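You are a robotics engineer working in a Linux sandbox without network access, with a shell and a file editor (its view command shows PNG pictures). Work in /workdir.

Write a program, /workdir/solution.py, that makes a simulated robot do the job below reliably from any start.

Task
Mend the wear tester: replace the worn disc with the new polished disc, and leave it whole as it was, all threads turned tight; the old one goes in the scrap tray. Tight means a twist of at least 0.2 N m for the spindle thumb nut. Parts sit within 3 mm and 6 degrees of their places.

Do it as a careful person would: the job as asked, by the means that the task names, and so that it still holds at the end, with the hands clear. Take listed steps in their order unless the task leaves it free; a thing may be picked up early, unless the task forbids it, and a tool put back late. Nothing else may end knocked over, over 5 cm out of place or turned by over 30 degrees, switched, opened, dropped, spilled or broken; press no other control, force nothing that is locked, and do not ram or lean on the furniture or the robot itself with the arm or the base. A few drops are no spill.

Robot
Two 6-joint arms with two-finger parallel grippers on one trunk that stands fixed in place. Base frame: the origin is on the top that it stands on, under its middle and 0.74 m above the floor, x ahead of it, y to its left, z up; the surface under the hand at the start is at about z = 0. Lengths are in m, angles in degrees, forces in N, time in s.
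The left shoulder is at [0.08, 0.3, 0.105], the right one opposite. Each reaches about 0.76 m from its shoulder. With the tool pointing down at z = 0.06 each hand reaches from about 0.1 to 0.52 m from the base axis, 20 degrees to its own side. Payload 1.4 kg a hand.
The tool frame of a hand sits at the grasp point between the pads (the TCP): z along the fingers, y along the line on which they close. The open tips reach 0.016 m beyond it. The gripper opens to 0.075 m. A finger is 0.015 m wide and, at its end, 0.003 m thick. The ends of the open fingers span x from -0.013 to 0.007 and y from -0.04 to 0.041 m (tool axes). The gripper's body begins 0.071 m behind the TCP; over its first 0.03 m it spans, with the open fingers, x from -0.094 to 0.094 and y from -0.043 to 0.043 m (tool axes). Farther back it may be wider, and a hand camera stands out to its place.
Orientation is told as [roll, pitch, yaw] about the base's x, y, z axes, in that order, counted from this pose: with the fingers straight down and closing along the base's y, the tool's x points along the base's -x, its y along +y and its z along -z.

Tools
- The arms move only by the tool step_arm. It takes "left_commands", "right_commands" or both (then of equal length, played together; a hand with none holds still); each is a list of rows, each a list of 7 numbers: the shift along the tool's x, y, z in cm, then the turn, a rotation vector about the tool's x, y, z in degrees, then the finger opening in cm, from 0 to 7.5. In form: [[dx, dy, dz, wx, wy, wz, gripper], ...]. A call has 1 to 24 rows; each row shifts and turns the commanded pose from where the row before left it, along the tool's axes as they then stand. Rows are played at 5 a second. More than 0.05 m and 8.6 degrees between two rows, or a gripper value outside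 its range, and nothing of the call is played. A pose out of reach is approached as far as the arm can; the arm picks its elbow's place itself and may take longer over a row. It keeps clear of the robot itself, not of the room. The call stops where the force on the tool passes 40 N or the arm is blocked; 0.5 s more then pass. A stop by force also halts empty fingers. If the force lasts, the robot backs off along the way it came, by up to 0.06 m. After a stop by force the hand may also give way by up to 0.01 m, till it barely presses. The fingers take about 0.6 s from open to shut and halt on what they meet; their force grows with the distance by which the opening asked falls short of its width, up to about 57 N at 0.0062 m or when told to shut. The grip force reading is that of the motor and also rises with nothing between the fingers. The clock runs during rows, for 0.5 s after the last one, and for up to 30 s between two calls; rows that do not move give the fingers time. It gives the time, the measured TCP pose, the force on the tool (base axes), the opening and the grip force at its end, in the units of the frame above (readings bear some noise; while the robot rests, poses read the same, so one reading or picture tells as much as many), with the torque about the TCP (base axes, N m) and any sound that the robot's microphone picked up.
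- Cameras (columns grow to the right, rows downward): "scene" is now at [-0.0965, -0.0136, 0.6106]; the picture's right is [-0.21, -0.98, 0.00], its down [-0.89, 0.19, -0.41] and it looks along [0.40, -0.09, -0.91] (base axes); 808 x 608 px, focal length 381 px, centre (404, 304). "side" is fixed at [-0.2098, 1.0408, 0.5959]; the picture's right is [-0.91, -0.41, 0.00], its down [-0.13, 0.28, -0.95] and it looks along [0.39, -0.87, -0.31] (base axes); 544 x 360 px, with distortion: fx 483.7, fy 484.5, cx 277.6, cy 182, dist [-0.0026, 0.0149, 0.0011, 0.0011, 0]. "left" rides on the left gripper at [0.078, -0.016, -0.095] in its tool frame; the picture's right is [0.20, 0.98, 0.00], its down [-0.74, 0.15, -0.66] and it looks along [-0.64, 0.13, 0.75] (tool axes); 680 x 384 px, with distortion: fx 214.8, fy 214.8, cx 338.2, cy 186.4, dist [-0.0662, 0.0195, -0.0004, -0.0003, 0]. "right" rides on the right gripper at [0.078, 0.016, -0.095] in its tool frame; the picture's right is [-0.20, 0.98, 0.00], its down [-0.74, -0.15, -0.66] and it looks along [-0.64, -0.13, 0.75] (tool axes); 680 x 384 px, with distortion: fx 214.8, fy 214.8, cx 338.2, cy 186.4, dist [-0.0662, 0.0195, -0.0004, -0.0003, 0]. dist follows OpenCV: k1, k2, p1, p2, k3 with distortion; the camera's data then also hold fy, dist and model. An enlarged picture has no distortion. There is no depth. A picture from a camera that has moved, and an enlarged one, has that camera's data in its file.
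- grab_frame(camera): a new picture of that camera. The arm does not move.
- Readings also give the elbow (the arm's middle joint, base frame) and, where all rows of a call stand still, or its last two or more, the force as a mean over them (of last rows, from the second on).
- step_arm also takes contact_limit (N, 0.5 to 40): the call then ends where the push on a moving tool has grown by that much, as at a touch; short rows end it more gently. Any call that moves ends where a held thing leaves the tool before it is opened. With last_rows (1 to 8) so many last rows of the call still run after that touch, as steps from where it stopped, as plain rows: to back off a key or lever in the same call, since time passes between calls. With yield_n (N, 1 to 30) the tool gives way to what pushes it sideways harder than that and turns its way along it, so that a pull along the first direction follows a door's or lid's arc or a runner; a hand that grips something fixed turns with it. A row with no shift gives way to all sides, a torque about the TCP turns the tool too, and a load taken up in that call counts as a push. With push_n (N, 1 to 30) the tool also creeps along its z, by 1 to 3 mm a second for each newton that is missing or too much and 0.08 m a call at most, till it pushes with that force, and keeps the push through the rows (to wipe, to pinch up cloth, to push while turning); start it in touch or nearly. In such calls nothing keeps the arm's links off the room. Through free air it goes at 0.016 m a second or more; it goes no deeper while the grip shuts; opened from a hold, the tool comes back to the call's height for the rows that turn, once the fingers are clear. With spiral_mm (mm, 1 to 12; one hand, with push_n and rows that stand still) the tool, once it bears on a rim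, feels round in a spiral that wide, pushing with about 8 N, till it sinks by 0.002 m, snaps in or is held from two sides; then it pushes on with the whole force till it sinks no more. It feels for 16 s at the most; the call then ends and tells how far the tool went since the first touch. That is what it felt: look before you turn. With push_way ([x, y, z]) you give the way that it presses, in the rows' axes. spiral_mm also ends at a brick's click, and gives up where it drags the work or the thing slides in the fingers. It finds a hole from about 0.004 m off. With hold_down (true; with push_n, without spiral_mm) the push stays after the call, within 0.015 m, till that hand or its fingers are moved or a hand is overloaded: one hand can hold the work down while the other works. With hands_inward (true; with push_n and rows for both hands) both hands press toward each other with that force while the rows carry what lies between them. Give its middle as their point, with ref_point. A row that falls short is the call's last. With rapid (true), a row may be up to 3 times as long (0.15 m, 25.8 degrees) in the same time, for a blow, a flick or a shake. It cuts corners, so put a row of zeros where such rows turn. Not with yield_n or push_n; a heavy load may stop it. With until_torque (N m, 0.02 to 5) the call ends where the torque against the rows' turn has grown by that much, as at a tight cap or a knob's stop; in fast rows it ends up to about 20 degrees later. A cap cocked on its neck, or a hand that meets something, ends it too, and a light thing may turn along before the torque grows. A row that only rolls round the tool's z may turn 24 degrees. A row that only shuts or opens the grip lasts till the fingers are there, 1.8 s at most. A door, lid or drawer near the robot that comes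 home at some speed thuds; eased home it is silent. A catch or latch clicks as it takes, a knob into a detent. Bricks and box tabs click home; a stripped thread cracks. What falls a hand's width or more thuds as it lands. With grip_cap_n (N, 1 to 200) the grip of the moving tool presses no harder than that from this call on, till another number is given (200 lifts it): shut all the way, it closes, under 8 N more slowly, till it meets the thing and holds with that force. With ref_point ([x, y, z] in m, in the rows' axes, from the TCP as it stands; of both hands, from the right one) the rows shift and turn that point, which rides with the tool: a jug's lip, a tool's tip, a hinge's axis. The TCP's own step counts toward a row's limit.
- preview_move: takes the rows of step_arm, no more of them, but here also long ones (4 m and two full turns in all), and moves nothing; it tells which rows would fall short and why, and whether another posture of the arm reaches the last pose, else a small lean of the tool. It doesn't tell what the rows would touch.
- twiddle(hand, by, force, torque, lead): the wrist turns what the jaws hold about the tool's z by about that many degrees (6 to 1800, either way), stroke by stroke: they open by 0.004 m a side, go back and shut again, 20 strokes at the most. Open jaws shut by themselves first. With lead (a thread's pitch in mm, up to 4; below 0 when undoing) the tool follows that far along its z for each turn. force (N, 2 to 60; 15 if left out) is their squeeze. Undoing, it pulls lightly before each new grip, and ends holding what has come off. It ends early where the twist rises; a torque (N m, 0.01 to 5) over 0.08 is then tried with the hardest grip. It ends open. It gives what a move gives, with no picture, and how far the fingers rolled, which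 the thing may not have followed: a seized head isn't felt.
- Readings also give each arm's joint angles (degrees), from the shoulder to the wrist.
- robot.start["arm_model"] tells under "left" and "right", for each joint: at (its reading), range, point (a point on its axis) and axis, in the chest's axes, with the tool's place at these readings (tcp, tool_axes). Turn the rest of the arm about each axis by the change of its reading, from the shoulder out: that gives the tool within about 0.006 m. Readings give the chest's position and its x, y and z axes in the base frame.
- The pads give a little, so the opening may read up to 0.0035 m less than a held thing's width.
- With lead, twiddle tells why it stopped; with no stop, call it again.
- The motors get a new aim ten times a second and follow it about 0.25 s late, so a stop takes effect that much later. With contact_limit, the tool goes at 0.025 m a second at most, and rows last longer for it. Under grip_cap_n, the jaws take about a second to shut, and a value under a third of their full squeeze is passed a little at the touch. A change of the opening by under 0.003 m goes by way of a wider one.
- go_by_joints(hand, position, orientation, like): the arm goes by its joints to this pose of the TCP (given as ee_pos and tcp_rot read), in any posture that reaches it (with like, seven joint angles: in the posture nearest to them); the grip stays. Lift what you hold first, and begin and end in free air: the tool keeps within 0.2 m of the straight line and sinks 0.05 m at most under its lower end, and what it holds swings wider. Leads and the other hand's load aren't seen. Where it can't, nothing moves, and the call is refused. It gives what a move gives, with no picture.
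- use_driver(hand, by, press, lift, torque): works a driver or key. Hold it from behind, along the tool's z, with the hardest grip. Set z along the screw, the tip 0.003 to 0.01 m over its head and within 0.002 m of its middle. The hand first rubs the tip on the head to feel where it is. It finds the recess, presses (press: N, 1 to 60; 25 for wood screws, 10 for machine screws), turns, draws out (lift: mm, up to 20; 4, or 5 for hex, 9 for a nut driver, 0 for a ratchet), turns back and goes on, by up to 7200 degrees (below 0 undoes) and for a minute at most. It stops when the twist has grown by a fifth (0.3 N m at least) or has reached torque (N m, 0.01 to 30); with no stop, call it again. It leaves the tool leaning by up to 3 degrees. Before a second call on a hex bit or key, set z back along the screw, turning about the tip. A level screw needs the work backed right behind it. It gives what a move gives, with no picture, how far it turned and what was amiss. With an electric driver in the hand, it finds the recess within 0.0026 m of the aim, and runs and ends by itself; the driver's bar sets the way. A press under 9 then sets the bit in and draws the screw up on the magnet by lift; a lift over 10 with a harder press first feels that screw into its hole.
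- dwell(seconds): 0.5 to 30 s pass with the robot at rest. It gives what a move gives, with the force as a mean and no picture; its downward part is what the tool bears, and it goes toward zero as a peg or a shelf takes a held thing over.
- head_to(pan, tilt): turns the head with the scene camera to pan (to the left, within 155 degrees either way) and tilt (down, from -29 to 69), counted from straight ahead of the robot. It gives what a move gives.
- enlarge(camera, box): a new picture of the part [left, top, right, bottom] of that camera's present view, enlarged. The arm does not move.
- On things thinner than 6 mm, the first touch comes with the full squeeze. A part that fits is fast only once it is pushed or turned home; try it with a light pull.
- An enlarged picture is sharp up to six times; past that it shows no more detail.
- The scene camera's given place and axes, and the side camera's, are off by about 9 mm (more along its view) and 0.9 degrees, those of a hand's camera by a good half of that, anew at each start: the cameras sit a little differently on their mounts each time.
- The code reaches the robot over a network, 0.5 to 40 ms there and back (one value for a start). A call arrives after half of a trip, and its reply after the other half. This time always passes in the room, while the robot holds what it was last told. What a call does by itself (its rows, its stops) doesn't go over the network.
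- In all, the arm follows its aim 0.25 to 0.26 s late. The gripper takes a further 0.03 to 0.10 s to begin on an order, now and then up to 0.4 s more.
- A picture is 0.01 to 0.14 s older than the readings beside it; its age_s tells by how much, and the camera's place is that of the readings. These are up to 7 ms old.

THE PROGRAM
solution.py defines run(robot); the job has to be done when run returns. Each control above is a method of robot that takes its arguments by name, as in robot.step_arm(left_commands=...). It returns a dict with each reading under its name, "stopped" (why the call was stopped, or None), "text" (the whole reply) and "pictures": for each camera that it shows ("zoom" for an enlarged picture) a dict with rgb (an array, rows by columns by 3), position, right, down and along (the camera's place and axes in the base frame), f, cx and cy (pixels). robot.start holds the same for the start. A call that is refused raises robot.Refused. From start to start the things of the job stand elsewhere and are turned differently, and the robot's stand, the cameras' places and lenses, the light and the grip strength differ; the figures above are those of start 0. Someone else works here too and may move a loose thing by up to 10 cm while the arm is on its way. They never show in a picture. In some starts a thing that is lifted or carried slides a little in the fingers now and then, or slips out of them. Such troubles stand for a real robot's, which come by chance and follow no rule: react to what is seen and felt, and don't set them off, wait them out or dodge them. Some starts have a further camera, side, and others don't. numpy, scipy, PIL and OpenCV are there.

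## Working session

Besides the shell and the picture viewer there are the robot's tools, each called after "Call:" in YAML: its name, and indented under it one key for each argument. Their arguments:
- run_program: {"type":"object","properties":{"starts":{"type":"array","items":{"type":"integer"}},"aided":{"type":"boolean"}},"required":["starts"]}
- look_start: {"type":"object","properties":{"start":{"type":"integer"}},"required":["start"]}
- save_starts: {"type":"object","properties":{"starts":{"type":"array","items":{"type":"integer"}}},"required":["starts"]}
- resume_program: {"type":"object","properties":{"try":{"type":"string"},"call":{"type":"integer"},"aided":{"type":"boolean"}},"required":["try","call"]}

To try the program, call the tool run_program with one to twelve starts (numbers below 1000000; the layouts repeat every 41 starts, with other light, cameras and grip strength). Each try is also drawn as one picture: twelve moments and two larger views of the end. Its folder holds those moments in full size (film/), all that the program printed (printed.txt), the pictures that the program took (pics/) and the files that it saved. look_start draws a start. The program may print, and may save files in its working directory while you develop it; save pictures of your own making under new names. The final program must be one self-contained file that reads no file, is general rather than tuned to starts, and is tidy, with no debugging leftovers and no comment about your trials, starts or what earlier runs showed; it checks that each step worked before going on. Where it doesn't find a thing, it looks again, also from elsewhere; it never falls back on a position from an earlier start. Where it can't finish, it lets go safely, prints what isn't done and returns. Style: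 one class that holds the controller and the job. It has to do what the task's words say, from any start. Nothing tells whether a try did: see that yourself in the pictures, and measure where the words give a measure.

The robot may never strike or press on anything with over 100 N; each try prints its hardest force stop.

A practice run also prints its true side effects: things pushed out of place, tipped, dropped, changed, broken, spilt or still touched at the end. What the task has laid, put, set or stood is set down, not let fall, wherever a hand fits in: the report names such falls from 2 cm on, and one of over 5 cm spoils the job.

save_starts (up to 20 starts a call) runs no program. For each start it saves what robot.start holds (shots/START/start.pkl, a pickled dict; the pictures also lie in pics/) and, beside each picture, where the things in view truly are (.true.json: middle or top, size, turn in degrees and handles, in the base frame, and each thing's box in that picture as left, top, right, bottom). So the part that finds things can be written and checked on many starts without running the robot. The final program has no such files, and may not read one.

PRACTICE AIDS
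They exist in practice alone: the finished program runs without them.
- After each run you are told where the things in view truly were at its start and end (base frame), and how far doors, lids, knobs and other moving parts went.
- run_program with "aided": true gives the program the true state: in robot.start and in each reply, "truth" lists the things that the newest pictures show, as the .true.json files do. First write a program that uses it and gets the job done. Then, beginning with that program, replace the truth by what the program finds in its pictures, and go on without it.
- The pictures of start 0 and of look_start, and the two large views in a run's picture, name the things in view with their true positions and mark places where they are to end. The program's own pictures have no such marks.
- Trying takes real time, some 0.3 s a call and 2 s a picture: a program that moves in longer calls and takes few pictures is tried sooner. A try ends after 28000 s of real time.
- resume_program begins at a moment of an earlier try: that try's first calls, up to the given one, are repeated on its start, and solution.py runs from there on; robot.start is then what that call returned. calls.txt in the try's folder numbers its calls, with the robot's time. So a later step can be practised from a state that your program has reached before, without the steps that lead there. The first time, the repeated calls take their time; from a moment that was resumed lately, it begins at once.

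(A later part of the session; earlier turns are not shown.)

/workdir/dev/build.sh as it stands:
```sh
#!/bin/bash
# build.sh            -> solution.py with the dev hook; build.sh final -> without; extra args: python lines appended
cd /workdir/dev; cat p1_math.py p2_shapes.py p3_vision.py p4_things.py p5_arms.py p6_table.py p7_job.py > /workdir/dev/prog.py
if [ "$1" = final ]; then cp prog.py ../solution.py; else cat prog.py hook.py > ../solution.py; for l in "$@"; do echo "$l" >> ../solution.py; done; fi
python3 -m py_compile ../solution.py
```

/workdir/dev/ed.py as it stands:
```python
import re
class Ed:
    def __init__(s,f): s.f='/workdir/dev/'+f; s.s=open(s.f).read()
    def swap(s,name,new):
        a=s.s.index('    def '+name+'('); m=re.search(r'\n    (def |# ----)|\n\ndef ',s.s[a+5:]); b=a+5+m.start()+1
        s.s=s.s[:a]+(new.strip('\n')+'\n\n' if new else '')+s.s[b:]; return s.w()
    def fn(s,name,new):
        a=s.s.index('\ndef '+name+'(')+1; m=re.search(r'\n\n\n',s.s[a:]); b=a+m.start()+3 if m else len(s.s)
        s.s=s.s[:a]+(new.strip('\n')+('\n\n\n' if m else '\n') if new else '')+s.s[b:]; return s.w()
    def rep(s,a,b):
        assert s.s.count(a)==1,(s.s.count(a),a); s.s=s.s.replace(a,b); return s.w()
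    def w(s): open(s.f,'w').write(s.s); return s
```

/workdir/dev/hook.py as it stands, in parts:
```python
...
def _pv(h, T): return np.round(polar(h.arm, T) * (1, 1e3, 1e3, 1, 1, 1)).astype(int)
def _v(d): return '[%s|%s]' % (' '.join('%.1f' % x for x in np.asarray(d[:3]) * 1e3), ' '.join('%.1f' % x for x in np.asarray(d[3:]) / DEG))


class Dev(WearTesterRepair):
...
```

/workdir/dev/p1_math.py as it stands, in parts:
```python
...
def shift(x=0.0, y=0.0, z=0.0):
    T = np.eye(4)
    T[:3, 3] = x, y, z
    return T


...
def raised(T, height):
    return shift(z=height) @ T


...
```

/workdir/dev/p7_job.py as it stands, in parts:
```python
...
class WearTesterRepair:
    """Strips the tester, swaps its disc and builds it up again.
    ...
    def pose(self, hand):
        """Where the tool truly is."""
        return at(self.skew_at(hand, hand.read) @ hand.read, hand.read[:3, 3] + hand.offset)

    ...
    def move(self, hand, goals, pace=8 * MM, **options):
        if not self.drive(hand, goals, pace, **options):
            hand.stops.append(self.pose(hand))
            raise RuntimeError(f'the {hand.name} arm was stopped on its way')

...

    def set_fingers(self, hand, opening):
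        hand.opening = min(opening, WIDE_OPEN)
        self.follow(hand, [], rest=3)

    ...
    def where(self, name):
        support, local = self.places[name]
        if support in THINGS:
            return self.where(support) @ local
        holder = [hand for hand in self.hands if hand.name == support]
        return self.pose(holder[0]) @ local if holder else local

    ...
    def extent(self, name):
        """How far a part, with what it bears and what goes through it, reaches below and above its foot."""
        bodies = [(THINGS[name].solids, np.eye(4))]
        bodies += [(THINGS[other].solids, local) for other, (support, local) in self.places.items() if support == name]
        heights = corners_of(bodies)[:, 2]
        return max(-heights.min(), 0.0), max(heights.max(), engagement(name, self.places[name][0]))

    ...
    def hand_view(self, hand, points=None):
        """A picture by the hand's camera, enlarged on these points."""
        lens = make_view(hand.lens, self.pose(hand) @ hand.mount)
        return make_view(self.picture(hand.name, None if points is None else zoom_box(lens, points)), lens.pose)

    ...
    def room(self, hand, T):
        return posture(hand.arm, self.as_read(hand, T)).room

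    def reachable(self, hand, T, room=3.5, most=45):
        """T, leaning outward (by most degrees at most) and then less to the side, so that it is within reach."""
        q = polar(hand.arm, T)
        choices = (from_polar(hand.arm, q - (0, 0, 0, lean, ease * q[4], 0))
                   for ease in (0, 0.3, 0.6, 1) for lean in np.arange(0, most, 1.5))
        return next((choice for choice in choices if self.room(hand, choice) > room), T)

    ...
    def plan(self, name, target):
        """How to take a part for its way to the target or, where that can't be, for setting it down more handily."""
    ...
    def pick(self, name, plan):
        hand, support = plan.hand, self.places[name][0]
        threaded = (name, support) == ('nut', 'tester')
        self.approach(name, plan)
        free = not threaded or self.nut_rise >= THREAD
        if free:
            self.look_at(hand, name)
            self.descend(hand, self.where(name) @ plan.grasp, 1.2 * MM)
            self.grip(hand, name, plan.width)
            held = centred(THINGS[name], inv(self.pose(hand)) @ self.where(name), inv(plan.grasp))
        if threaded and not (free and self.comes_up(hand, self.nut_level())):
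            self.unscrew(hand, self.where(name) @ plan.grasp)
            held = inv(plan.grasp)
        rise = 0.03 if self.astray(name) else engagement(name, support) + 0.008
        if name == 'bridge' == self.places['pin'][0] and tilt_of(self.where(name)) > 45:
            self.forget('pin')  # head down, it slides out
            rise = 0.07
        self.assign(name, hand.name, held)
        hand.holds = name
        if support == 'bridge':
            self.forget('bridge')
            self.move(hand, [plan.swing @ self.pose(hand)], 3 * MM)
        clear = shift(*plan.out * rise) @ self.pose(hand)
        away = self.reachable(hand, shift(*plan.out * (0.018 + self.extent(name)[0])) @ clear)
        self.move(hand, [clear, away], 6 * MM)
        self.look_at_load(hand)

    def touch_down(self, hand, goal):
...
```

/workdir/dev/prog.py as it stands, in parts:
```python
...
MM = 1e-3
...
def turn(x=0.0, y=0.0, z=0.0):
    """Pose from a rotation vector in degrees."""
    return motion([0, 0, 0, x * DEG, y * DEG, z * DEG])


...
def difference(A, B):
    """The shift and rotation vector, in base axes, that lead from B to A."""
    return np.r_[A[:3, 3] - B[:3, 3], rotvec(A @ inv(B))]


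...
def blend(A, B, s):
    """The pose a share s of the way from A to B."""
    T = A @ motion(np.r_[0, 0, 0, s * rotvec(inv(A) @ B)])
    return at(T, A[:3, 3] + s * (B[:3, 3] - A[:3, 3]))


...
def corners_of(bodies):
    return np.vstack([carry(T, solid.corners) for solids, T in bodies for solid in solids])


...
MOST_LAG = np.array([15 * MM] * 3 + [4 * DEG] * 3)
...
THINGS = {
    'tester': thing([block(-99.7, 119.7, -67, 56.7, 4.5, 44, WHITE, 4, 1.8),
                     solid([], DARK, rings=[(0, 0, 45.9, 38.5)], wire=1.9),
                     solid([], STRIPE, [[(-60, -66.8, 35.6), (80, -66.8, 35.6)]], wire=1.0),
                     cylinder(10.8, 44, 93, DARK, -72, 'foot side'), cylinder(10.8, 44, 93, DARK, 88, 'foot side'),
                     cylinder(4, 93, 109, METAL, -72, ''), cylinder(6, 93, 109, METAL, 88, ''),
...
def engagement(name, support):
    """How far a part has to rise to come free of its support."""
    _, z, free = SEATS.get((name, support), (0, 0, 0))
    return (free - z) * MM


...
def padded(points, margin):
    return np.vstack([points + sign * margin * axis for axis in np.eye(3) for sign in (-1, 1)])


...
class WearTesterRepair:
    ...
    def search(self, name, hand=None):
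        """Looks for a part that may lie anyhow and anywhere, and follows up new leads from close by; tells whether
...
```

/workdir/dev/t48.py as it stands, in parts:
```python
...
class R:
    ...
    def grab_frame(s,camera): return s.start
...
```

View /workdir/dev/m.png

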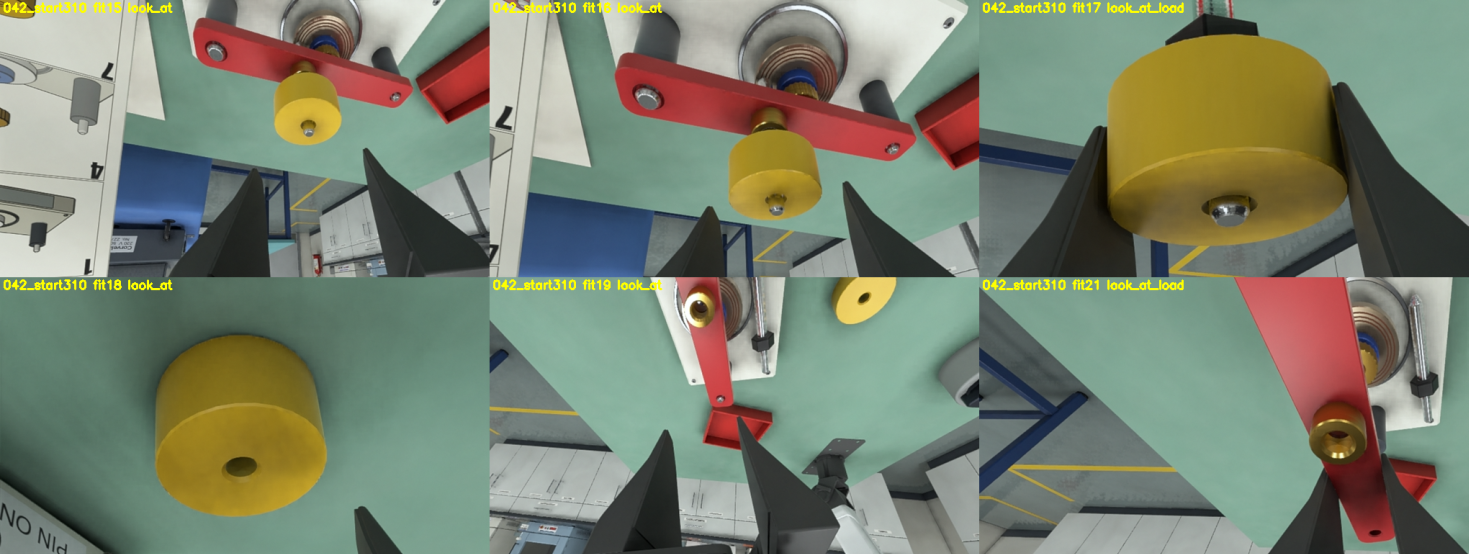

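```bash
cd /workdir/dev; sed -n 16,28p ../runs/042_start310/calls.txt; cat > x_lift.py <<'E'
_move = Dev.move
def _m(s, hand, goals, pace=8 * MM, **o):
    if _sys._getframe(1).f_code.co_name == 'pick':
        P = s.pose(hand)
        print('start', _pv(hand, P), 'clear', _pv(hand, goals[0]), 'away', _pv(hand, goals[1]), 'trim', _v(hand.trim), 'aim-read', _v(difference(hand.aim, hand.read)), 'room', s.room(hand, P), s.room(hand, goals[0]))
        for k in (0.25, 0.5, 0.75, 1.0):
            WearTesterRepair.move(s, hand, [blend(P, goals[0], k)], pace)
            print(k, _v(difference(s.pose(hand), P)), s.robot.last['right_force'], s.robot.last['right_ft_torque'])
            s.hand_view(hand, padded(corners_of([(THINGS['pin'].solids, s.where('pin')), (THINGS['weight'].solids, s.where('weight'))]), 0.008))
        WearTesterRepair.move(s, hand, goals[1:], pace)
        print('away', _v(difference(s.pose(hand), P)), s.robot.last['right_force'])
        s.hand_view(hand, padded(corners_of([(THINGS['pin'].solids, s.where('pin')), (THINGS['weight'].solids, s.where('weight'))]), 0.008))
        raise SystemExit
    return _move(s, hand, goals, pace, **o)
Dev.move = _m
E
./build.sh "RESUME='/workdir/runs/042_start310/state_15.pkl'" "$(cat x_lift.py)"
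```

```text
16 31.2 s step_arm
17 32.1 s step_arm
18 32.1 s enlarge
19 34.4 s step_arm
20 34.4 s enlarge
21 36.2 s step_arm
22 37.5 s step_arm
23 40.2 s step_arm
24 40.3 s enlarge
25 40.4 s grab_frame
26 45.0 s step_arm
27 46.7 s step_arm
28 48.5 s step_arm
```

Call:
resume_program:
  try: "042_start310"
  call: 15

```text
start 310: the program ran to its end; ended at 44 s after 17 calls; force stops 0; side effects: wear weight is still touched; picture: runs/043_start310/film.png
truly, at the start (base frame, m): wear tester base middle [0.357, -0.085, 0.055], turned -80.0 degrees; polished disc middle [0.211, -0.221, 0.02], turned -96.0 degrees; clamp washer middle [0.36, -0.074, 0.07], turned -80.0 degrees; pin bridge middle [0.362, -0.082, 0.105], turned -80.0 degrees; wear pin middle [0.364, -0.097, 0.117], turned -80.0 degrees; pin weight middle [0.364, -0.097, 0.148], turned -80.0 degrees; spindle thumb nut middle [0.36, -0.074, 0.081], turned -80.0 degrees; worn disc middle [0.36, -0.074, 0.062], turned -80.0 degrees; scrap tray floor top [0.321, 0.173, 0.004], turned -103.0 degrees; scrap tray middle [0.321, 0.173, 0.014], turned -103.0 degrees; leaflet middle [0.508, -0.436, 0.133], turned -89.0 degrees; disc stand middle [0.211, -0.221, 0.012], turned -96.0 degrees
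truly, at the end (base frame, m): wear tester base middle [0.357, -0.085, 0.055], turned -80.0 degrees; polished disc middle [0.211, -0.221, 0.02], turned -96.0 degrees; clamp washer middle [0.36, -0.074, 0.07], turned -80.0 degrees; pin bridge middle [0.361, -0.083, 0.105], turned -80.0 degrees; wear pin middle [0.362, -0.099, 0.159], turned -80.0 degrees; pin weight middle [0.361, -0.099, 0.195], turned -80.0 degrees; spindle thumb nut middle [0.36, -0.074, 0.081], turned -80.0 degrees; worn disc middle [0.36, -0.074, 0.062], turned -80.0 degrees; scrap tray floor top [0.321, 0.173, 0.004], turned -103.0 degrees; disc stand middle [0.211, -0.221, 0.012], turned -96.0 degrees; scrap tray middle [0.321, 0.173, 0.014], turned -103.0 degrees; leaflet middle [0.508, -0.436, 0.133], turned -89.0 degrees
start [ 36 350 157 -25   2   4] clear [ 36 350 197 -25   2   4] away [ 36 350 215 -25   2   4] trim [-0.2 0.1 1.5|0.1 -0.5 -0.2] aim-read [0.2 -0.2 1.4|0.1 -0.2 -0.2] room 28.7779034853546 19.259740328126725
0.25 [-1.9 -1.1 2.4|-0.5 0.9 0.0] [-3.8, -2.2, -6.9] [0.03, -0.02, 0.05]
0.5 [-2.0 -1.9 10.9|-0.7 1.0 -0.0] [-0.4, -0.9, -6.0] [0.07, -0.05, 0.03]
0.75 [-2.2 -1.8 20.7|-0.8 1.1 -0.0] [-1.0, -0.3, -5.8] [0.03, -0.05, 0.0]
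1.0 [-1.8 -2.7 30.5|-0.8 1.2 -0.2] [1.9, 1.6, -2.2] [-0.02, 0.05, -0.02]
away [-2.4 -2.7 47.9|-0.8 1.2 -0.1] [-1.0, -0.5, -5.6]
calls 32 t 43.6 cpu 2
```

```bash
cd /workdir/dev; cat > e_20.py <<'E'
from ed import Ed
j=Ed('p7_job.py')
j.rep("""        clear = shift(*plan.out * rise) @ self.pose(hand)
        away = self.reachable(hand, shift(*plan.out * (0.018 + self.extent(name)[0])) @ clear)
""","""        clear = shift(*plan.out * rise) @ self.pose(hand)
        away = self.reachable(hand, shift(*plan.out * (0.018 + self.extent(name)[0])) @ clear)
        if name != 'pin' and engagement(name, support) > 0.012:
            self.lift_straight(hand, 0.018)
""")
j.rep("""    def set_fingers(self, hand, opening):
""","""    def lift_straight(self, hand, rise):
        \"\"\"Begins a lift and takes up the joints' sideways lag, which would jam a part on its post.\"\"\"
        goal = raised(self.pose(hand), rise)
        self.move(hand, [goal], 6 * MM)
        hand.trim = hand.trim + np.clip(difference(goal, self.pose(hand)), -MOST_LAG / 3, MOST_LAG / 3) * (1, 1, 0, 1, 1, 1)
        self.move(hand, [raised(goal, 4 * MM)], 6 * MM)

    def set_fingers(self, hand, opening):
""")
E
python3 e_20.py; cat > x_lift.py <<'E'
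_move = Dev.move
def _m(s, hand, goals, pace=8 * MM, **o):
    who = _sys._getframe(1).f_code.co_name
    if who == 'lift_straight' and not hasattr(s, 'P0'): s.P0 = s.pose(hand)
    _move(s, hand, goals, pace, **o)
    if who in ('pick', 'lift_straight'):
        print(who, _v(difference(s.pose(hand), s.P0)), s.robot.last['right_force'])
        s.hand_view(hand, padded(corners_of([(THINGS['pin'].solids, s.where('pin')), (THINGS['weight'].solids, s.where('weight'))]), 0.008))
    if who == 'pick': raise SystemExit
Dev.move = _m
E
./build.sh "RESUME='/workdir/runs/042_start310/state_15.pkl'" "$(cat x_lift.py)"; grep -n "def difference" -A4 p1_math.py
```

```text
86:def difference(A, B):
87-    """The shift and rotation vector, in base axes, that lead from B to A."""
88-    return np.r_[A[:3, 3] - B[:3, 3], rotvec(A @ inv(B))]
89-
90-
```

Call:
resume_program:
  try: "042_start310"
  call: 15

```text
start 310: the program ran to its end; ended at 42 s after 13 calls; force stops 0; side effects: wear weight is still touched; picture: runs/044_start310/film.png
truly, at the start (base frame, m): wear tester base middle [0.357, -0.085, 0.055], turned -80.0 degrees; polished disc middle [0.211, -0.221, 0.02], turned -96.0 degrees; clamp washer middle [0.36, -0.074, 0.07], turned -80.0 degrees; pin bridge middle [0.362, -0.082, 0.105], turned -80.0 degrees; wear pin middle [0.364, -0.097, 0.117], turned -80.0 degrees; pin weight middle [0.364, -0.097, 0.148], turned -80.0 degrees; spindle thumb nut middle [0.36, -0.074, 0.081], turned -80.0 degrees; worn disc middle [0.36, -0.074, 0.062], turned -80.0 degrees; scrap tray floor top [0.321, 0.173, 0.004], turned -103.0 degrees; scrap tray middle [0.321, 0.173, 0.014], turned -103.0 degrees; leaflet middle [0.508, -0.436, 0.133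], turned -89.0 degrees; disc stand middle [0.211, -0.221, 0.012], turned -96.0 degrees
truly, at the end (base frame, m): wear tester base middle [0.357, -0.085, 0.055], turned -80.0 degrees; polished disc middle [0.211, -0.221, 0.02], turned -96.0 degrees; clamp washer middle [0.36, -0.074, 0.07], turned -80.0 degrees; pin bridge middle [0.361, -0.083, 0.105], turned -80.0 degrees; wear pin middle [0.363, -0.098, 0.117], turned -80.0 degrees; pin weight middle [0.36, -0.1, 0.198], turned -80.0 degrees; spindle thumb nut middle [0.36, -0.074, 0.081], turned -80.0 degrees; worn disc middle [0.36, -0.074, 0.062], turned -80.0 degrees; scrap tray floor top [0.321, 0.173, 0.004], turned -103.0 degrees; disc stand middle [0.211, -0.221, 0.012], turned -96.0 degrees; scrap tray middle [0.321, 0.173, 0.014], turned -103.0 degrees; leaflet middle [0.508, -0.436, 0.133], turned -89.0 degrees
lift_straight [-1.8 -1.2 9.2|-0.7 1.2 0.1] [-1.5, -0.6, -5.4]
lift_straight [-1.7 -2.0 11.1|-0.6 0.8 -0.0] [1.5, 0.3, -4.5]
pick [-2.7 -2.8 50.5|-0.4 0.5 -0.1] [-1.9, -0.7, -5.5]
calls 28 t 42.2 cpu 2
```

```bash
cd /workdir/dev; python3 - <<'E'
from ed import Ed
j=Ed('p7_job.py')
j.swap('lift_straight','')
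j.rep("""        if name != 'pin' and engagement(name, support) > 0.012:
            self.lift_straight(hand, 0.018)
""","""        if support == 'pin':  # a sway frees the pin, should it have jammed in the weight
            sway = [shift(*turn(z=angle)[:3, 0] * 5 * MM) @ clear for angle in (0, 180, 90, 270)]
            self.move(hand, [clear] + sway, 4 * MM)
""")
E
cat > x_lift.py <<'E'
_move = Dev.move
def _m(s, hand, goals, pace=8 * MM, **o):
    who = _sys._getframe(1).f_code.co_name
    if who == 'pick':
        if not hasattr(s, 'P0'): s.P0 = s.pose(hand)
        for g in goals:
            _move(s, hand, [g], 6 * MM if g is goals[0] else pace, rest=1 if g is goals[0] else 0)
            rep = s.robot.grab_frame(camera='right')
            print(_v(difference(s.pose(hand), s.P0)), s.robot.last['right_force'], [t['centre'] for t in rep['truth'] if t['name'] == 'wear pin'])
        if len(goals) == 2: raise SystemExit
    else: _move(s, hand, goals, pace, **o)
Dev.move = _m
E
./build.sh "RESUME='/workdir/runs/042_start310/state_15.pkl'" "$(cat x_lift.py)"; sed -n '/def pick/,/def touch_down/p' p7_job.py | tail -14
```

```text
        self.assign(name, hand.name, held)
        hand.holds = name
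        if support == 'bridge':
            self.forget('bridge')
            self.move(hand, [plan.swing @ self.pose(hand)], 3 * MM)
        clear = shift(*plan.out * rise) @ self.pose(hand)
        away = self.reachable(hand, shift(*plan.out * (0.018 + self.extent(name)[0])) @ clear)
        if support == 'pin':  # a sway frees the pin, should it have jammed in the weight
            sway = [shift(*turn(z=angle)[:3, 0] * 5 * MM) @ clear for angle in (0, 180, 90, 270)]
            self.move(hand, [clear] + sway, 4 * MM)
        self.move(hand, [clear, away], 6 * MM)
        self.look_at_load(hand)

    def touch_down(self, hand, goal):
```

Call:
resume_program:
  try: "042_start310"
  call: 15
  aided: true

```text
start 310: the program ran to its end; ended at 46 s after 21 calls; force stops 0; side effects: wear weight is still touched; picture: runs/045_start310/film.png
truly, at the start (base frame, m): wear tester base middle [0.357, -0.085, 0.055], turned -80.0 degrees; polished disc middle [0.211, -0.221, 0.02], turned -96.0 degrees; clamp washer middle [0.36, -0.074, 0.07], turned -80.0 degrees; pin bridge middle [0.362, -0.082, 0.105], turned -80.0 degrees; wear pin middle [0.364, -0.097, 0.117], turned -80.0 degrees; pin weight middle [0.364, -0.097, 0.148], turned -80.0 degrees; spindle thumb nut middle [0.36, -0.074, 0.081], turned -80.0 degrees; worn disc middle [0.36, -0.074, 0.062], turned -80.0 degrees; scrap tray floor top [0.321, 0.173, 0.004], turned -103.0 degrees; scrap tray middle [0.321, 0.173, 0.014], turned -103.0 degrees; leaflet middle [0.508, -0.436, 0.133], turned -89.0 degrees; disc stand middle [0.211, -0.221, 0.012], turned -96.0 degrees
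truly, at the end (base frame, m): wear tester base middle [0.357, -0.085, 0.055], turned -80.0 degrees; polished disc middle [0.211, -0.221, 0.02], turned -96.0 degrees; clamp washer middle [0.36, -0.074, 0.07], turned -80.0 degrees; pin bridge middle [0.361, -0.083, 0.105], turned -80.0 degrees; wear pin middle [0.363, -0.098, 0.117], turned -80.0 degrees; pin weight middle [0.36, -0.101, 0.198], turned -80.0 degrees; spindle thumb nut middle [0.36, -0.074, 0.081], turned -80.0 degrees; worn disc middle [0.36, -0.074, 0.062], turned -80.0 degrees; scrap tray floor top [0.321, 0.173, 0.004], turned -103.0 degrees; disc stand middle [0.211, -0.221, 0.012], turned -96.0 degrees; scrap tray middle [0.321, 0.173, 0.014], turned -103.0 degrees; leaflet middle [0.508, -0.436, 0.133], turned -89.0 degrees
[-4.1 -2.8 32.0|-1.1 1.4 -0.2] [2.4, 0.4, -2.4] [[0.363, -0.098, 0.117]]
[-0.5 -2.2 32.6|-1.0 1.4 -0.4] [-2.3, -1.6, -4.4] [[0.363, -0.098, 0.117]]
[-6.7 -2.3 33.1|-1.1 1.2 -0.3] [2.9, 0.8, -0.6] [[0.363, -0.098, 0.117]]
[-4.5 0.8 32.6|-1.2 1.4 -0.2] [-2.1, -2.2, -5.2] [[0.363, -0.097, 0.117]]
[-3.0 -5.7 32.0|-1.2 1.2 -0.5] [2.9, 1.5, -1.3] [[0.363, -0.098, 0.117]]
[-4.1 -3.7 32.2|-1.2 1.2 -0.4] [-1.0, -1.5, -3.9] [[0.363, -0.098, 0.117]]
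[-4.1 -3.2 50.1|-1.2 1.2 -0.4] [-4.2, -3.8, -8.7] [[0.363, -0.098, 0.117]]
calls 36 t 45.9 cpu 2
```

```bash
cd /workdir/dev; cat > x_lift.py <<'E'
_move = Dev.move
def _m(s, hand, goals, pace=8 * MM, **o):
    who = _sys._getframe(1).f_code.co_name
    if who == 'pick':
        def show():
            rep = s.robot.grab_frame(camera='right')
            print(_v(difference(s.pose(hand), s.P0)), s.robot.last['right_force'], [t['centre'] for t in rep['truth'] if t['name'] == 'wear pin'])
        if not hasattr(s, 'P0'):
            s.P0 = s.pose(hand)
            for k in (0.25, 0.5, 0.75, 1.0):
                _move(s, hand, [blend(s.P0, goals[0], k)], 6 * MM); show()
        for g in goals[1:]:
            _move(s, hand, [g], pace, rest=0); show()
        if len(goals) == 2: raise SystemExit
    else: _move(s, hand, goals, pace, **o)
Dev.move = _m
E
./build.sh "RESUME='/workdir/runs/042_start310/state_15.pkl'" "$(cat x_lift.py)"
```

```text
(no output)
```

Call:
resume_program:
  try: "042_start310"
  call: 15
  aided: true

```text
start 310: the program ran to its end; ended at 47 s after 25 calls; force stops 0; side effects: wear weight is still touched; picture: runs/046_start310/film.png
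truly, at the start (base frame, m): wear tester base middle [0.357, -0.085, 0.055], turned -80.0 degrees; polished disc middle [0.211, -0.221, 0.02], turned -96.0 degrees; clamp washer middle [0.36, -0.074, 0.07], turned -80.0 degrees; pin bridge middle [0.362, -0.082, 0.105], turned -80.0 degrees; wear pin middle [0.364, -0.097, 0.117], turned -80.0 degrees; pin weight middle [0.364, -0.097, 0.148], turned -80.0 degrees; spindle thumb nut middle [0.36, -0.074, 0.081], turned -80.0 degrees; worn disc middle [0.36, -0.074, 0.062], turned -80.0 degrees; scrap tray floor top [0.321, 0.173, 0.004], turned -103.0 degrees; scrap tray middle [0.321, 0.173, 0.014], turned -103.0 degrees; leaflet middle [0.508, -0.436, 0.133], turned -89.0 degrees; disc stand middle [0.211, -0.221, 0.012], turned -96.0 degrees
truly, at the end (base frame, m): wear tester base middle [0.357, -0.085, 0.055], turned -80.0 degrees; polished disc middle [0.211, -0.221, 0.02], turned -96.0 degrees; clamp washer middle [0.36, -0.074, 0.07], turned -80.0 degrees; pin bridge middle [0.361, -0.083, 0.105], turned -80.0 degrees; wear pin middle [0.363, -0.098, 0.117], turned -76.0 degrees; pin weight middle [0.359, -0.101, 0.197], turned -80.0 degrees; spindle thumb nut middle [0.36, -0.074, 0.081], turned -80.0 degrees; worn disc middle [0.36, -0.074, 0.062], turned -80.0 degrees; scrap tray floor top [0.321, 0.173, 0.004], turned -103.0 degrees; disc stand middle [0.211, -0.221, 0.012], turned -96.0 degrees; scrap tray middle [0.321, 0.173, 0.014], turned -103.0 degrees; leaflet middle [0.508, -0.436, 0.133], turned -89.0 degrees
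[-1.8 -1.0 1.1|-0.8 0.9 -0.3] [-0.9, -1.5, -5.8] [[0.363, -0.098, 0.117]]
[-2.1 -1.2 11.1|-0.8 1.0 -0.3] [-5.4, -4.7, -8.4] [[0.363, -0.098, 0.119]]
[-2.6 -1.7 20.4|-0.9 1.1 -0.2] [-3.1, -1.9, -6.8] [[0.363, -0.098, 0.127]]
[-2.9 -2.0 30.0|-1.0 1.1 -0.2] [-1.6, -1.1, -5.7] [[0.362, -0.098, 0.136]]
[-1.4 -2.7 31.1|-1.3 1.5 -0.2] [-3.1, -1.6, -6.0] [[0.363, -0.098, 0.117]]
[-6.1 -1.5 32.2|-1.4 1.1 -0.2] [3.0, 1.3, -0.5] [[0.363, -0.098, 0.117]]
[-4.5 0.9 32.4|-1.5 1.4 -0.2] [-0.8, -1.5, -4.3] [[0.363, -0.098, 0.117]]
[-3.0 -5.4 31.8|-1.3 1.2 -0.3] [1.5, 2.1, -0.7] [[0.363, -0.098, 0.117]]
[-4.8 -4.1 49.8|-1.5 1.5 -0.2] [-3.7, -1.3, -6.4] [[0.363, -0.098, 0.117]]
calls 40 t 47.5 cpu 2
```

```bash
cd /workdir/dev; ./build.sh final; awk 'length>120' prog.py; cat p1_math.py p2_shapes.py p5_arms.py; python3 - <<'E'
import ast,re,collections
src=open('/workdir/solution.py').read(); t=ast.parse(src)
names=[]
for n in ast.walk(t):
    if isinstance(n,(ast.FunctionDef,ast.ClassDef)): names.append(n.name)
    if isinstance(n,(ast.Import,ast.ImportFrom)): names+=[(a.asname or a.name).split('.')[0] for a in n.names]
for n in t.body:
    if isinstance(n,ast.Assign): names+=[x.id for tg in n.targets for x in ast.walk(tg) if isinstance(x,ast.Name)]
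print('unused', [n for n in set(names) if len(re.findall(r'\b'+n+r'\b',src))<2])
for f in ast.walk(t):
    if isinstance(f,ast.FunctionDef):
        st={x.id for x in ast.walk(f) if isinstance(x,ast.Name) and isinstance(x.ctx,ast.Store)}|{a.arg for a in f.args.args}
        ld={x.id for x in ast.walk(f) if isinstance(x,ast.Name) and isinstance(x.ctx,ast.Load)}
        if st-ld-{'_'}: print(f.name,st-ld-{'_'})
print(len(src.splitlines()), [l for l in src.splitlines() if re.search(r'open\(|truth|pickle|debug|TODO|trial',l)])
E
```

```text
from contextlib import contextmanager
from functools import lru_cache
from itertools import islice, product
from types import SimpleNamespace as NS

import cv2
import numpy as np
from scipy.ndimage import distance_transform_edt, gaussian_filter1d, maximum_filter
from scipy.spatial import ConvexHull
from scipy.spatial.distance import cdist
from scipy.spatial.transform import Rotation

MM = 1e-3
DEG = np.pi / 180
UP = np.array([0.0, 0.0, 1.0])
FINGERS_DOWN = np.diag([-1.0, 1.0, -1.0, 1.0])


# ---------------------------------------------------------------- poses (4 x 4 matrices)

def shift(x=0.0, y=0.0, z=0.0):
    T = np.eye(4)
    T[:3, 3] = x, y, z
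    return T


def turn(x=0.0, y=0.0, z=0.0):
    """Pose from a rotation vector in degrees."""
    return motion([0, 0, 0, x * DEG, y * DEG, z * DEG])


def motion(d):
    """Pose from a shift (m) and a rotation vector (rad)."""
    T = shift(*d[:3])
    T[:3, :3] = cv2.Rodrigues(np.array(d[3:], float))[0]
    return T


def rotvec(T):
    return Rotation.from_matrix(T[:3, :3]).as_rotvec()


def inv(T):
    out = np.eye(4)
    out[:3, :3] = T[:3, :3].T
    out[:3, 3] = -T[:3, :3].T @ T[:3, 3]
    return out


def carry(T, points):
    return np.asarray(points) @ T[:3, :3].T + T[:3, 3]


def at(T, position):
    """The orientation of T at another position."""
    out = T.copy()
    out[:3, 3] = position
    return out


def raised(T, height):
    return shift(z=height) @ T


def unit(v):
    return v / np.maximum(np.linalg.norm(v, axis=-1, keepdims=True), 1e-12)


def wrap(angle, period=360.0):
    return (angle + period / 2) % period - period / 2


def yaw_of(T):
    return np.arctan2(T[1, 0], T[0, 0]) / DEG


def tilt_of(T):
    return np.arccos(np.clip(T[2, 2], -1, 1)) / DEG


def upright(T, height):
    """T stood upright at this height."""
    return shift(T[0, 3], T[1, 3], height) @ turn(z=yaw_of(T))


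def difference(A, B):
    """The shift and rotation vector, in base axes, that lead from B to A."""
    return np.r_[A[:3, 3] - B[:3, 3], rotvec(A @ inv(B))]


def exceeds(A, B, limits):
    """Whether two poses differ by more than a distance or an angle."""
    return np.any(np.linalg.norm(difference(A, B).reshape(2, 3), axis=1) > limits)


def nudged(T, d):
    return at(motion(d) @ T, T[:3, 3] + d[:3])


def blend(A, B, s):
    """The pose a share s of the way from A to B."""
    T = A @ motion(np.r_[0, 0, 0, s * rotvec(inv(A) @ B)])
    return at(T, A[:3, 3] + s * (B[:3, 3] - A[:3, 3]))


# ---------------------------------------------------------------- shapes (given in mm)

GREEN, WHITE, RED, PALE = (135, 170, 145), (230, 226, 216), (200, 38, 46), (160, 170, 160)
YELLOW, BLUE, BRASS = (232, 190, 35), (32, 52, 140), (175, 135, 50)
DARK, BROWN, STRIPE, METAL = (62, 62, 66), (135, 100, 80), (25, 95, 70), (np.nan,) * 3


def solid(corners, colour, lines=(), rings=(), barrel=None, wire=0.0, outline_only=False, rough=0.0):
    """A convex body and those of its edges that are looked for; they may be rough by so much. With no corners
    it is a mere mark, or a wire of the given radius."""
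    corners = np.array(corners, float).reshape(-1, 3) * MM
    planes = np.unique(ConvexHull(corners).equations.round(7), axis=0) if len(corners) else None
    return NS(corners=corners, planes=planes, colour=np.array(colour, float), wire=wire * MM, rough=rough * MM,
              outline_only=outline_only, lines=[np.array(line, float) * MM for line in lines],
              rings=[np.array(ring, float) * MM for ring in rings],
              barrel=None if barrel is None else np.array(barrel, float) * MM)


def cylinder(radius, z0, z1, colour, x=0.0, edges='top foot side', bevel=0.0, rough=0.0):
    """An upright cylinder; its rims are taken at the middle of their bevel."""
    rim, foot, top = radius - bevel / 2, z0 + bevel / 2, z1 - bevel / 2
    corners = [(x + rim * np.cos(a), rim * np.sin(a), z) for a in np.arange(32) * np.pi / 16 for z in (foot, top)]
    rings = [(x, 0, z, rim) for name, z in (('foot', foot), ('top', top)) if name in edges]
    barrel = (x, radius, radius, z0 + bevel, z1 - bevel) if 'side' in edges else None
    return solid(corners, colour, rings=rings, barrel=barrel, rough=rough)


def cone(r0, z0, r1, z1, colour):
    """An upright cone from radius r0 at z0 to a blunt tip of radius r1 at z1."""
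    corners = [(r * np.cos(a), r * np.sin(a), z) for a in np.arange(16) * np.pi / 8 for r, z in ((r0, z0), (r1, z1))]
    return solid(corners, colour, rings=[(0, 0, z1, r1)], barrel=(0, r0, r1, z0, z1))


def block(x0, x1, y0, y1, z0, z1, colour, corner=0.0, bevel=0.0, edges=True):
    """An upright box whose upright edges are cut by corner and whose level ones by bevel."""
    levels = [(z0, bevel), (z0 + bevel, 0), (z1 - bevel, 0), (z1, bevel)] if bevel else [(z0, 0), (z1, 0)]
    lines = []
    for z, inset in levels:
        lines += [[(x0 + corner, y, z), (x1 - corner, y, z)] for y in (y0 + inset, y1 - inset)]
        lines += [[(x, y0 + corner, z), (x, y1 - corner, z)] for x in (x0 + inset, x1 - inset)]
    return solid(lines, colour, lines if edges else (), outline_only=bevel > 0)


def hexagon(across, z0, z1, colour):
    """An upright six-sided prism with two flats facing along y."""
    rim = [(across / 3 ** 0.5 * np.cos(a), across / 3 ** 0.5 * np.sin(a)) for a in np.arange(7) * np.pi / 3]
    lines = [[(*a, z), (*b, z)] for a, b in zip(rim, rim[1:]) for z in (z0, z1)]
    return solid(lines, colour, lines + [[(*a, z0), (*a, z1)] for a in rim[1:]], outline_only=True)


def corners_of(bodies):
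    return np.vstack([carry(T, solid.corners) for solids, T in bodies for solid in solids])


def surface_points(solids, spacing):
    """Points spread over the faces of the solids."""
    clouds = []
    for corners in (s.corners for s in solids if len(s.corners)):
        for a, b, c in corners[ConvexHull(corners).simplices]:
            n = int(max(np.linalg.norm(b - a), np.linalg.norm(c - a), np.linalg.norm(c - b)) / spacing) + 1
            u, v = np.triu_indices(n + 1)
            clouds.append(a + np.outer(u / n, b - a) + np.outer(1 - v / n, c - a))
    points = np.vstack(clouds)
    return points[np.unique((points / spacing).round(), axis=0, return_index=True)[1]]


def distance_to_bodies(points, bodies):
    """Each point's distance to the nearest solid (a lower bound, negative inside)."""
    nearest = np.full(len(points), np.inf)
    for solids, T in bodies:
        local = carry(inv(T), points)
        for solid in solids:
            if solid.planes is not None:
                nearest = np.minimum(nearest, (solid.planes[:, :3] @ local.T + solid.planes[:, 3:]).max(0))
    return nearest


def distance_to_segment(points, a, b):
    s = np.clip((points - a) @ (b - a) / max((b - a) @ (b - a), 1e-9), 0, 1)
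    return np.linalg.norm(points - a - np.outer(s, b - a), axis=1)

# ---------------------------------------------------------------- the arms

def arm_geometry(model, chest):
    """Link lengths and joint limits from the robot's own description of an arm."""
    points, angles = np.array(model['point']) + chest, model['at']
    tool_z = np.array(model['tool_axes'][2])
    tcp = np.array(model['tcp']) + chest
    upper, fore = points[3] - points[1], points[4] - points[3]
    drop = (points[5] - points[4]) @ tool_z
    base = points[0] * (1, 1, 0)
    return NS(base=base, foot=(base + (0, -0.085, 0.01), base + (0, 0.085, 0.01), 0.07),
              shoulder=(np.hypot(*(points[1] - points[0])[:2]), points[1][2]),
              upper=np.linalg.norm(upper), fore=np.linalg.norm(fore), drop=drop,
              wrist=np.array(model['tool_axes']) @ (points[4] + drop * tool_z - tcp) * (1, 0, 1),
              crook=angles[1] + angles[3] - np.arctan2(np.hypot(*fore[:2]), fore[2]) / DEG,
              limits=np.array(model['range'])[[1, 3, 4]], roll=model['range'][6][1])


def posture(arm, T):
    """For a tool pose: the least room to a joint's end (degrees), and the places of the joints and of the motor that
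    stands out from the wrist."""
    wrist = carry(T, arm.wrist)
    bearing = np.arctan2(*(wrist - arm.base)[1::-1])
    plane = turn(z=bearing / DEG)
    pitch, lean, roll = Rotation.from_matrix((inv(plane) @ T @ FINGERS_DOWN)[:3, :3]).as_euler('YXZ')
    outward = plane[:3, 0]
    shoulder = arm.base + arm.shoulder[0] * outward + arm.shoulder[1] * UP
    knuckle = wrist + arm.drop * (np.sin(pitch) * outward + np.cos(pitch) * UP)
    motor = wrist + 0.065 * (np.cos(pitch) * outward - np.sin(pitch) * UP)
    reach = np.linalg.norm(knuckle - shoulder)
    if not abs(arm.upper - arm.fore) + 0.02 < reach < arm.upper + arm.fore - 0.004:
        return NS(room=-90.0, joints=np.array([shoulder, shoulder, knuckle, wrist, motor]))
    slope = np.arctan2((knuckle - shoulder) @ outward, (knuckle - shoulder) @ UP)
    upper = slope - np.arccos((arm.upper ** 2 + reach ** 2 - arm.fore ** 2) / (2 * arm.upper * reach))
    fore = slope + np.arccos((arm.fore ** 2 + reach ** 2 - arm.upper ** 2) / (2 * arm.fore * reach))
    angles = np.array([upper / DEG, (fore - upper) / DEG + arm.crook, 180 + (pitch - fore) / DEG - arm.crook])
    room = min(*(angles - arm.limits[:, 0]), *(arm.limits[:, 1] - angles),
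               80 - abs(lean) / DEG, arm.roll - abs(roll) / DEG)
    elbow = shoulder + arm.upper * (np.sin(upper) * outward + np.cos(upper) * UP)
    return NS(room=room, joints=np.array([shoulder, elbow, knuckle, wrist, motor]))


def nominal_mount(hand):
    """The hand camera's pose in the tool frame, as built."""
    s = 1 if hand == 'right' else -1
    T = shift(0.078, 0.016 * s, -0.095)
    axes = [[-0.2048 * s, 0.9788, 0], [-0.7394, -0.1543 * s, -0.6554], [-0.6414, -0.1346 * s, 0.7553]]
    T[:3, :3] = Rotation.from_matrix(np.transpose(axes)).as_matrix()
    return T


def distance_from(arm, T):
    return np.linalg.norm(T[:3, 3] - arm.base)


def polar(arm, T):
    """A tool pose as bearing, radius and height about the arm's base, then pitch, side lean and roll."""
    x, y, z = T[:3, 3] - arm.base
    bearing = np.arctan2(y, x) / DEG
    angles = Rotation.from_matrix((turn(z=-bearing) @ T @ FINGERS_DOWN)[:3, :3]).as_euler('YXZ', degrees=True)
    return np.r_[bearing, np.hypot(x, y), z, angles]


def from_polar(arm, q):
    return (shift(*arm.base) @ turn(z=q[0]) @ shift(q[1], 0, q[2]) @ turn(y=q[3]) @ turn(x=q[4]) @ turn(z=q[5])
            @ FINGERS_DOWN)


def lookout(arm, bearing, roll=0):
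    """A tool pose high over the table and near to the arm's base."""
    return from_polar(arm, [bearing, 0.2, 0.21, -20, 0, roll])
unused ['__init__', 'wrap']
grip_on {'part'}
skew_at {'self'}
learn_pose {'self'}
expect_error {'self'}
links {'self'}
fit {'self'}
in_the_way {'self'}
2045 []
```

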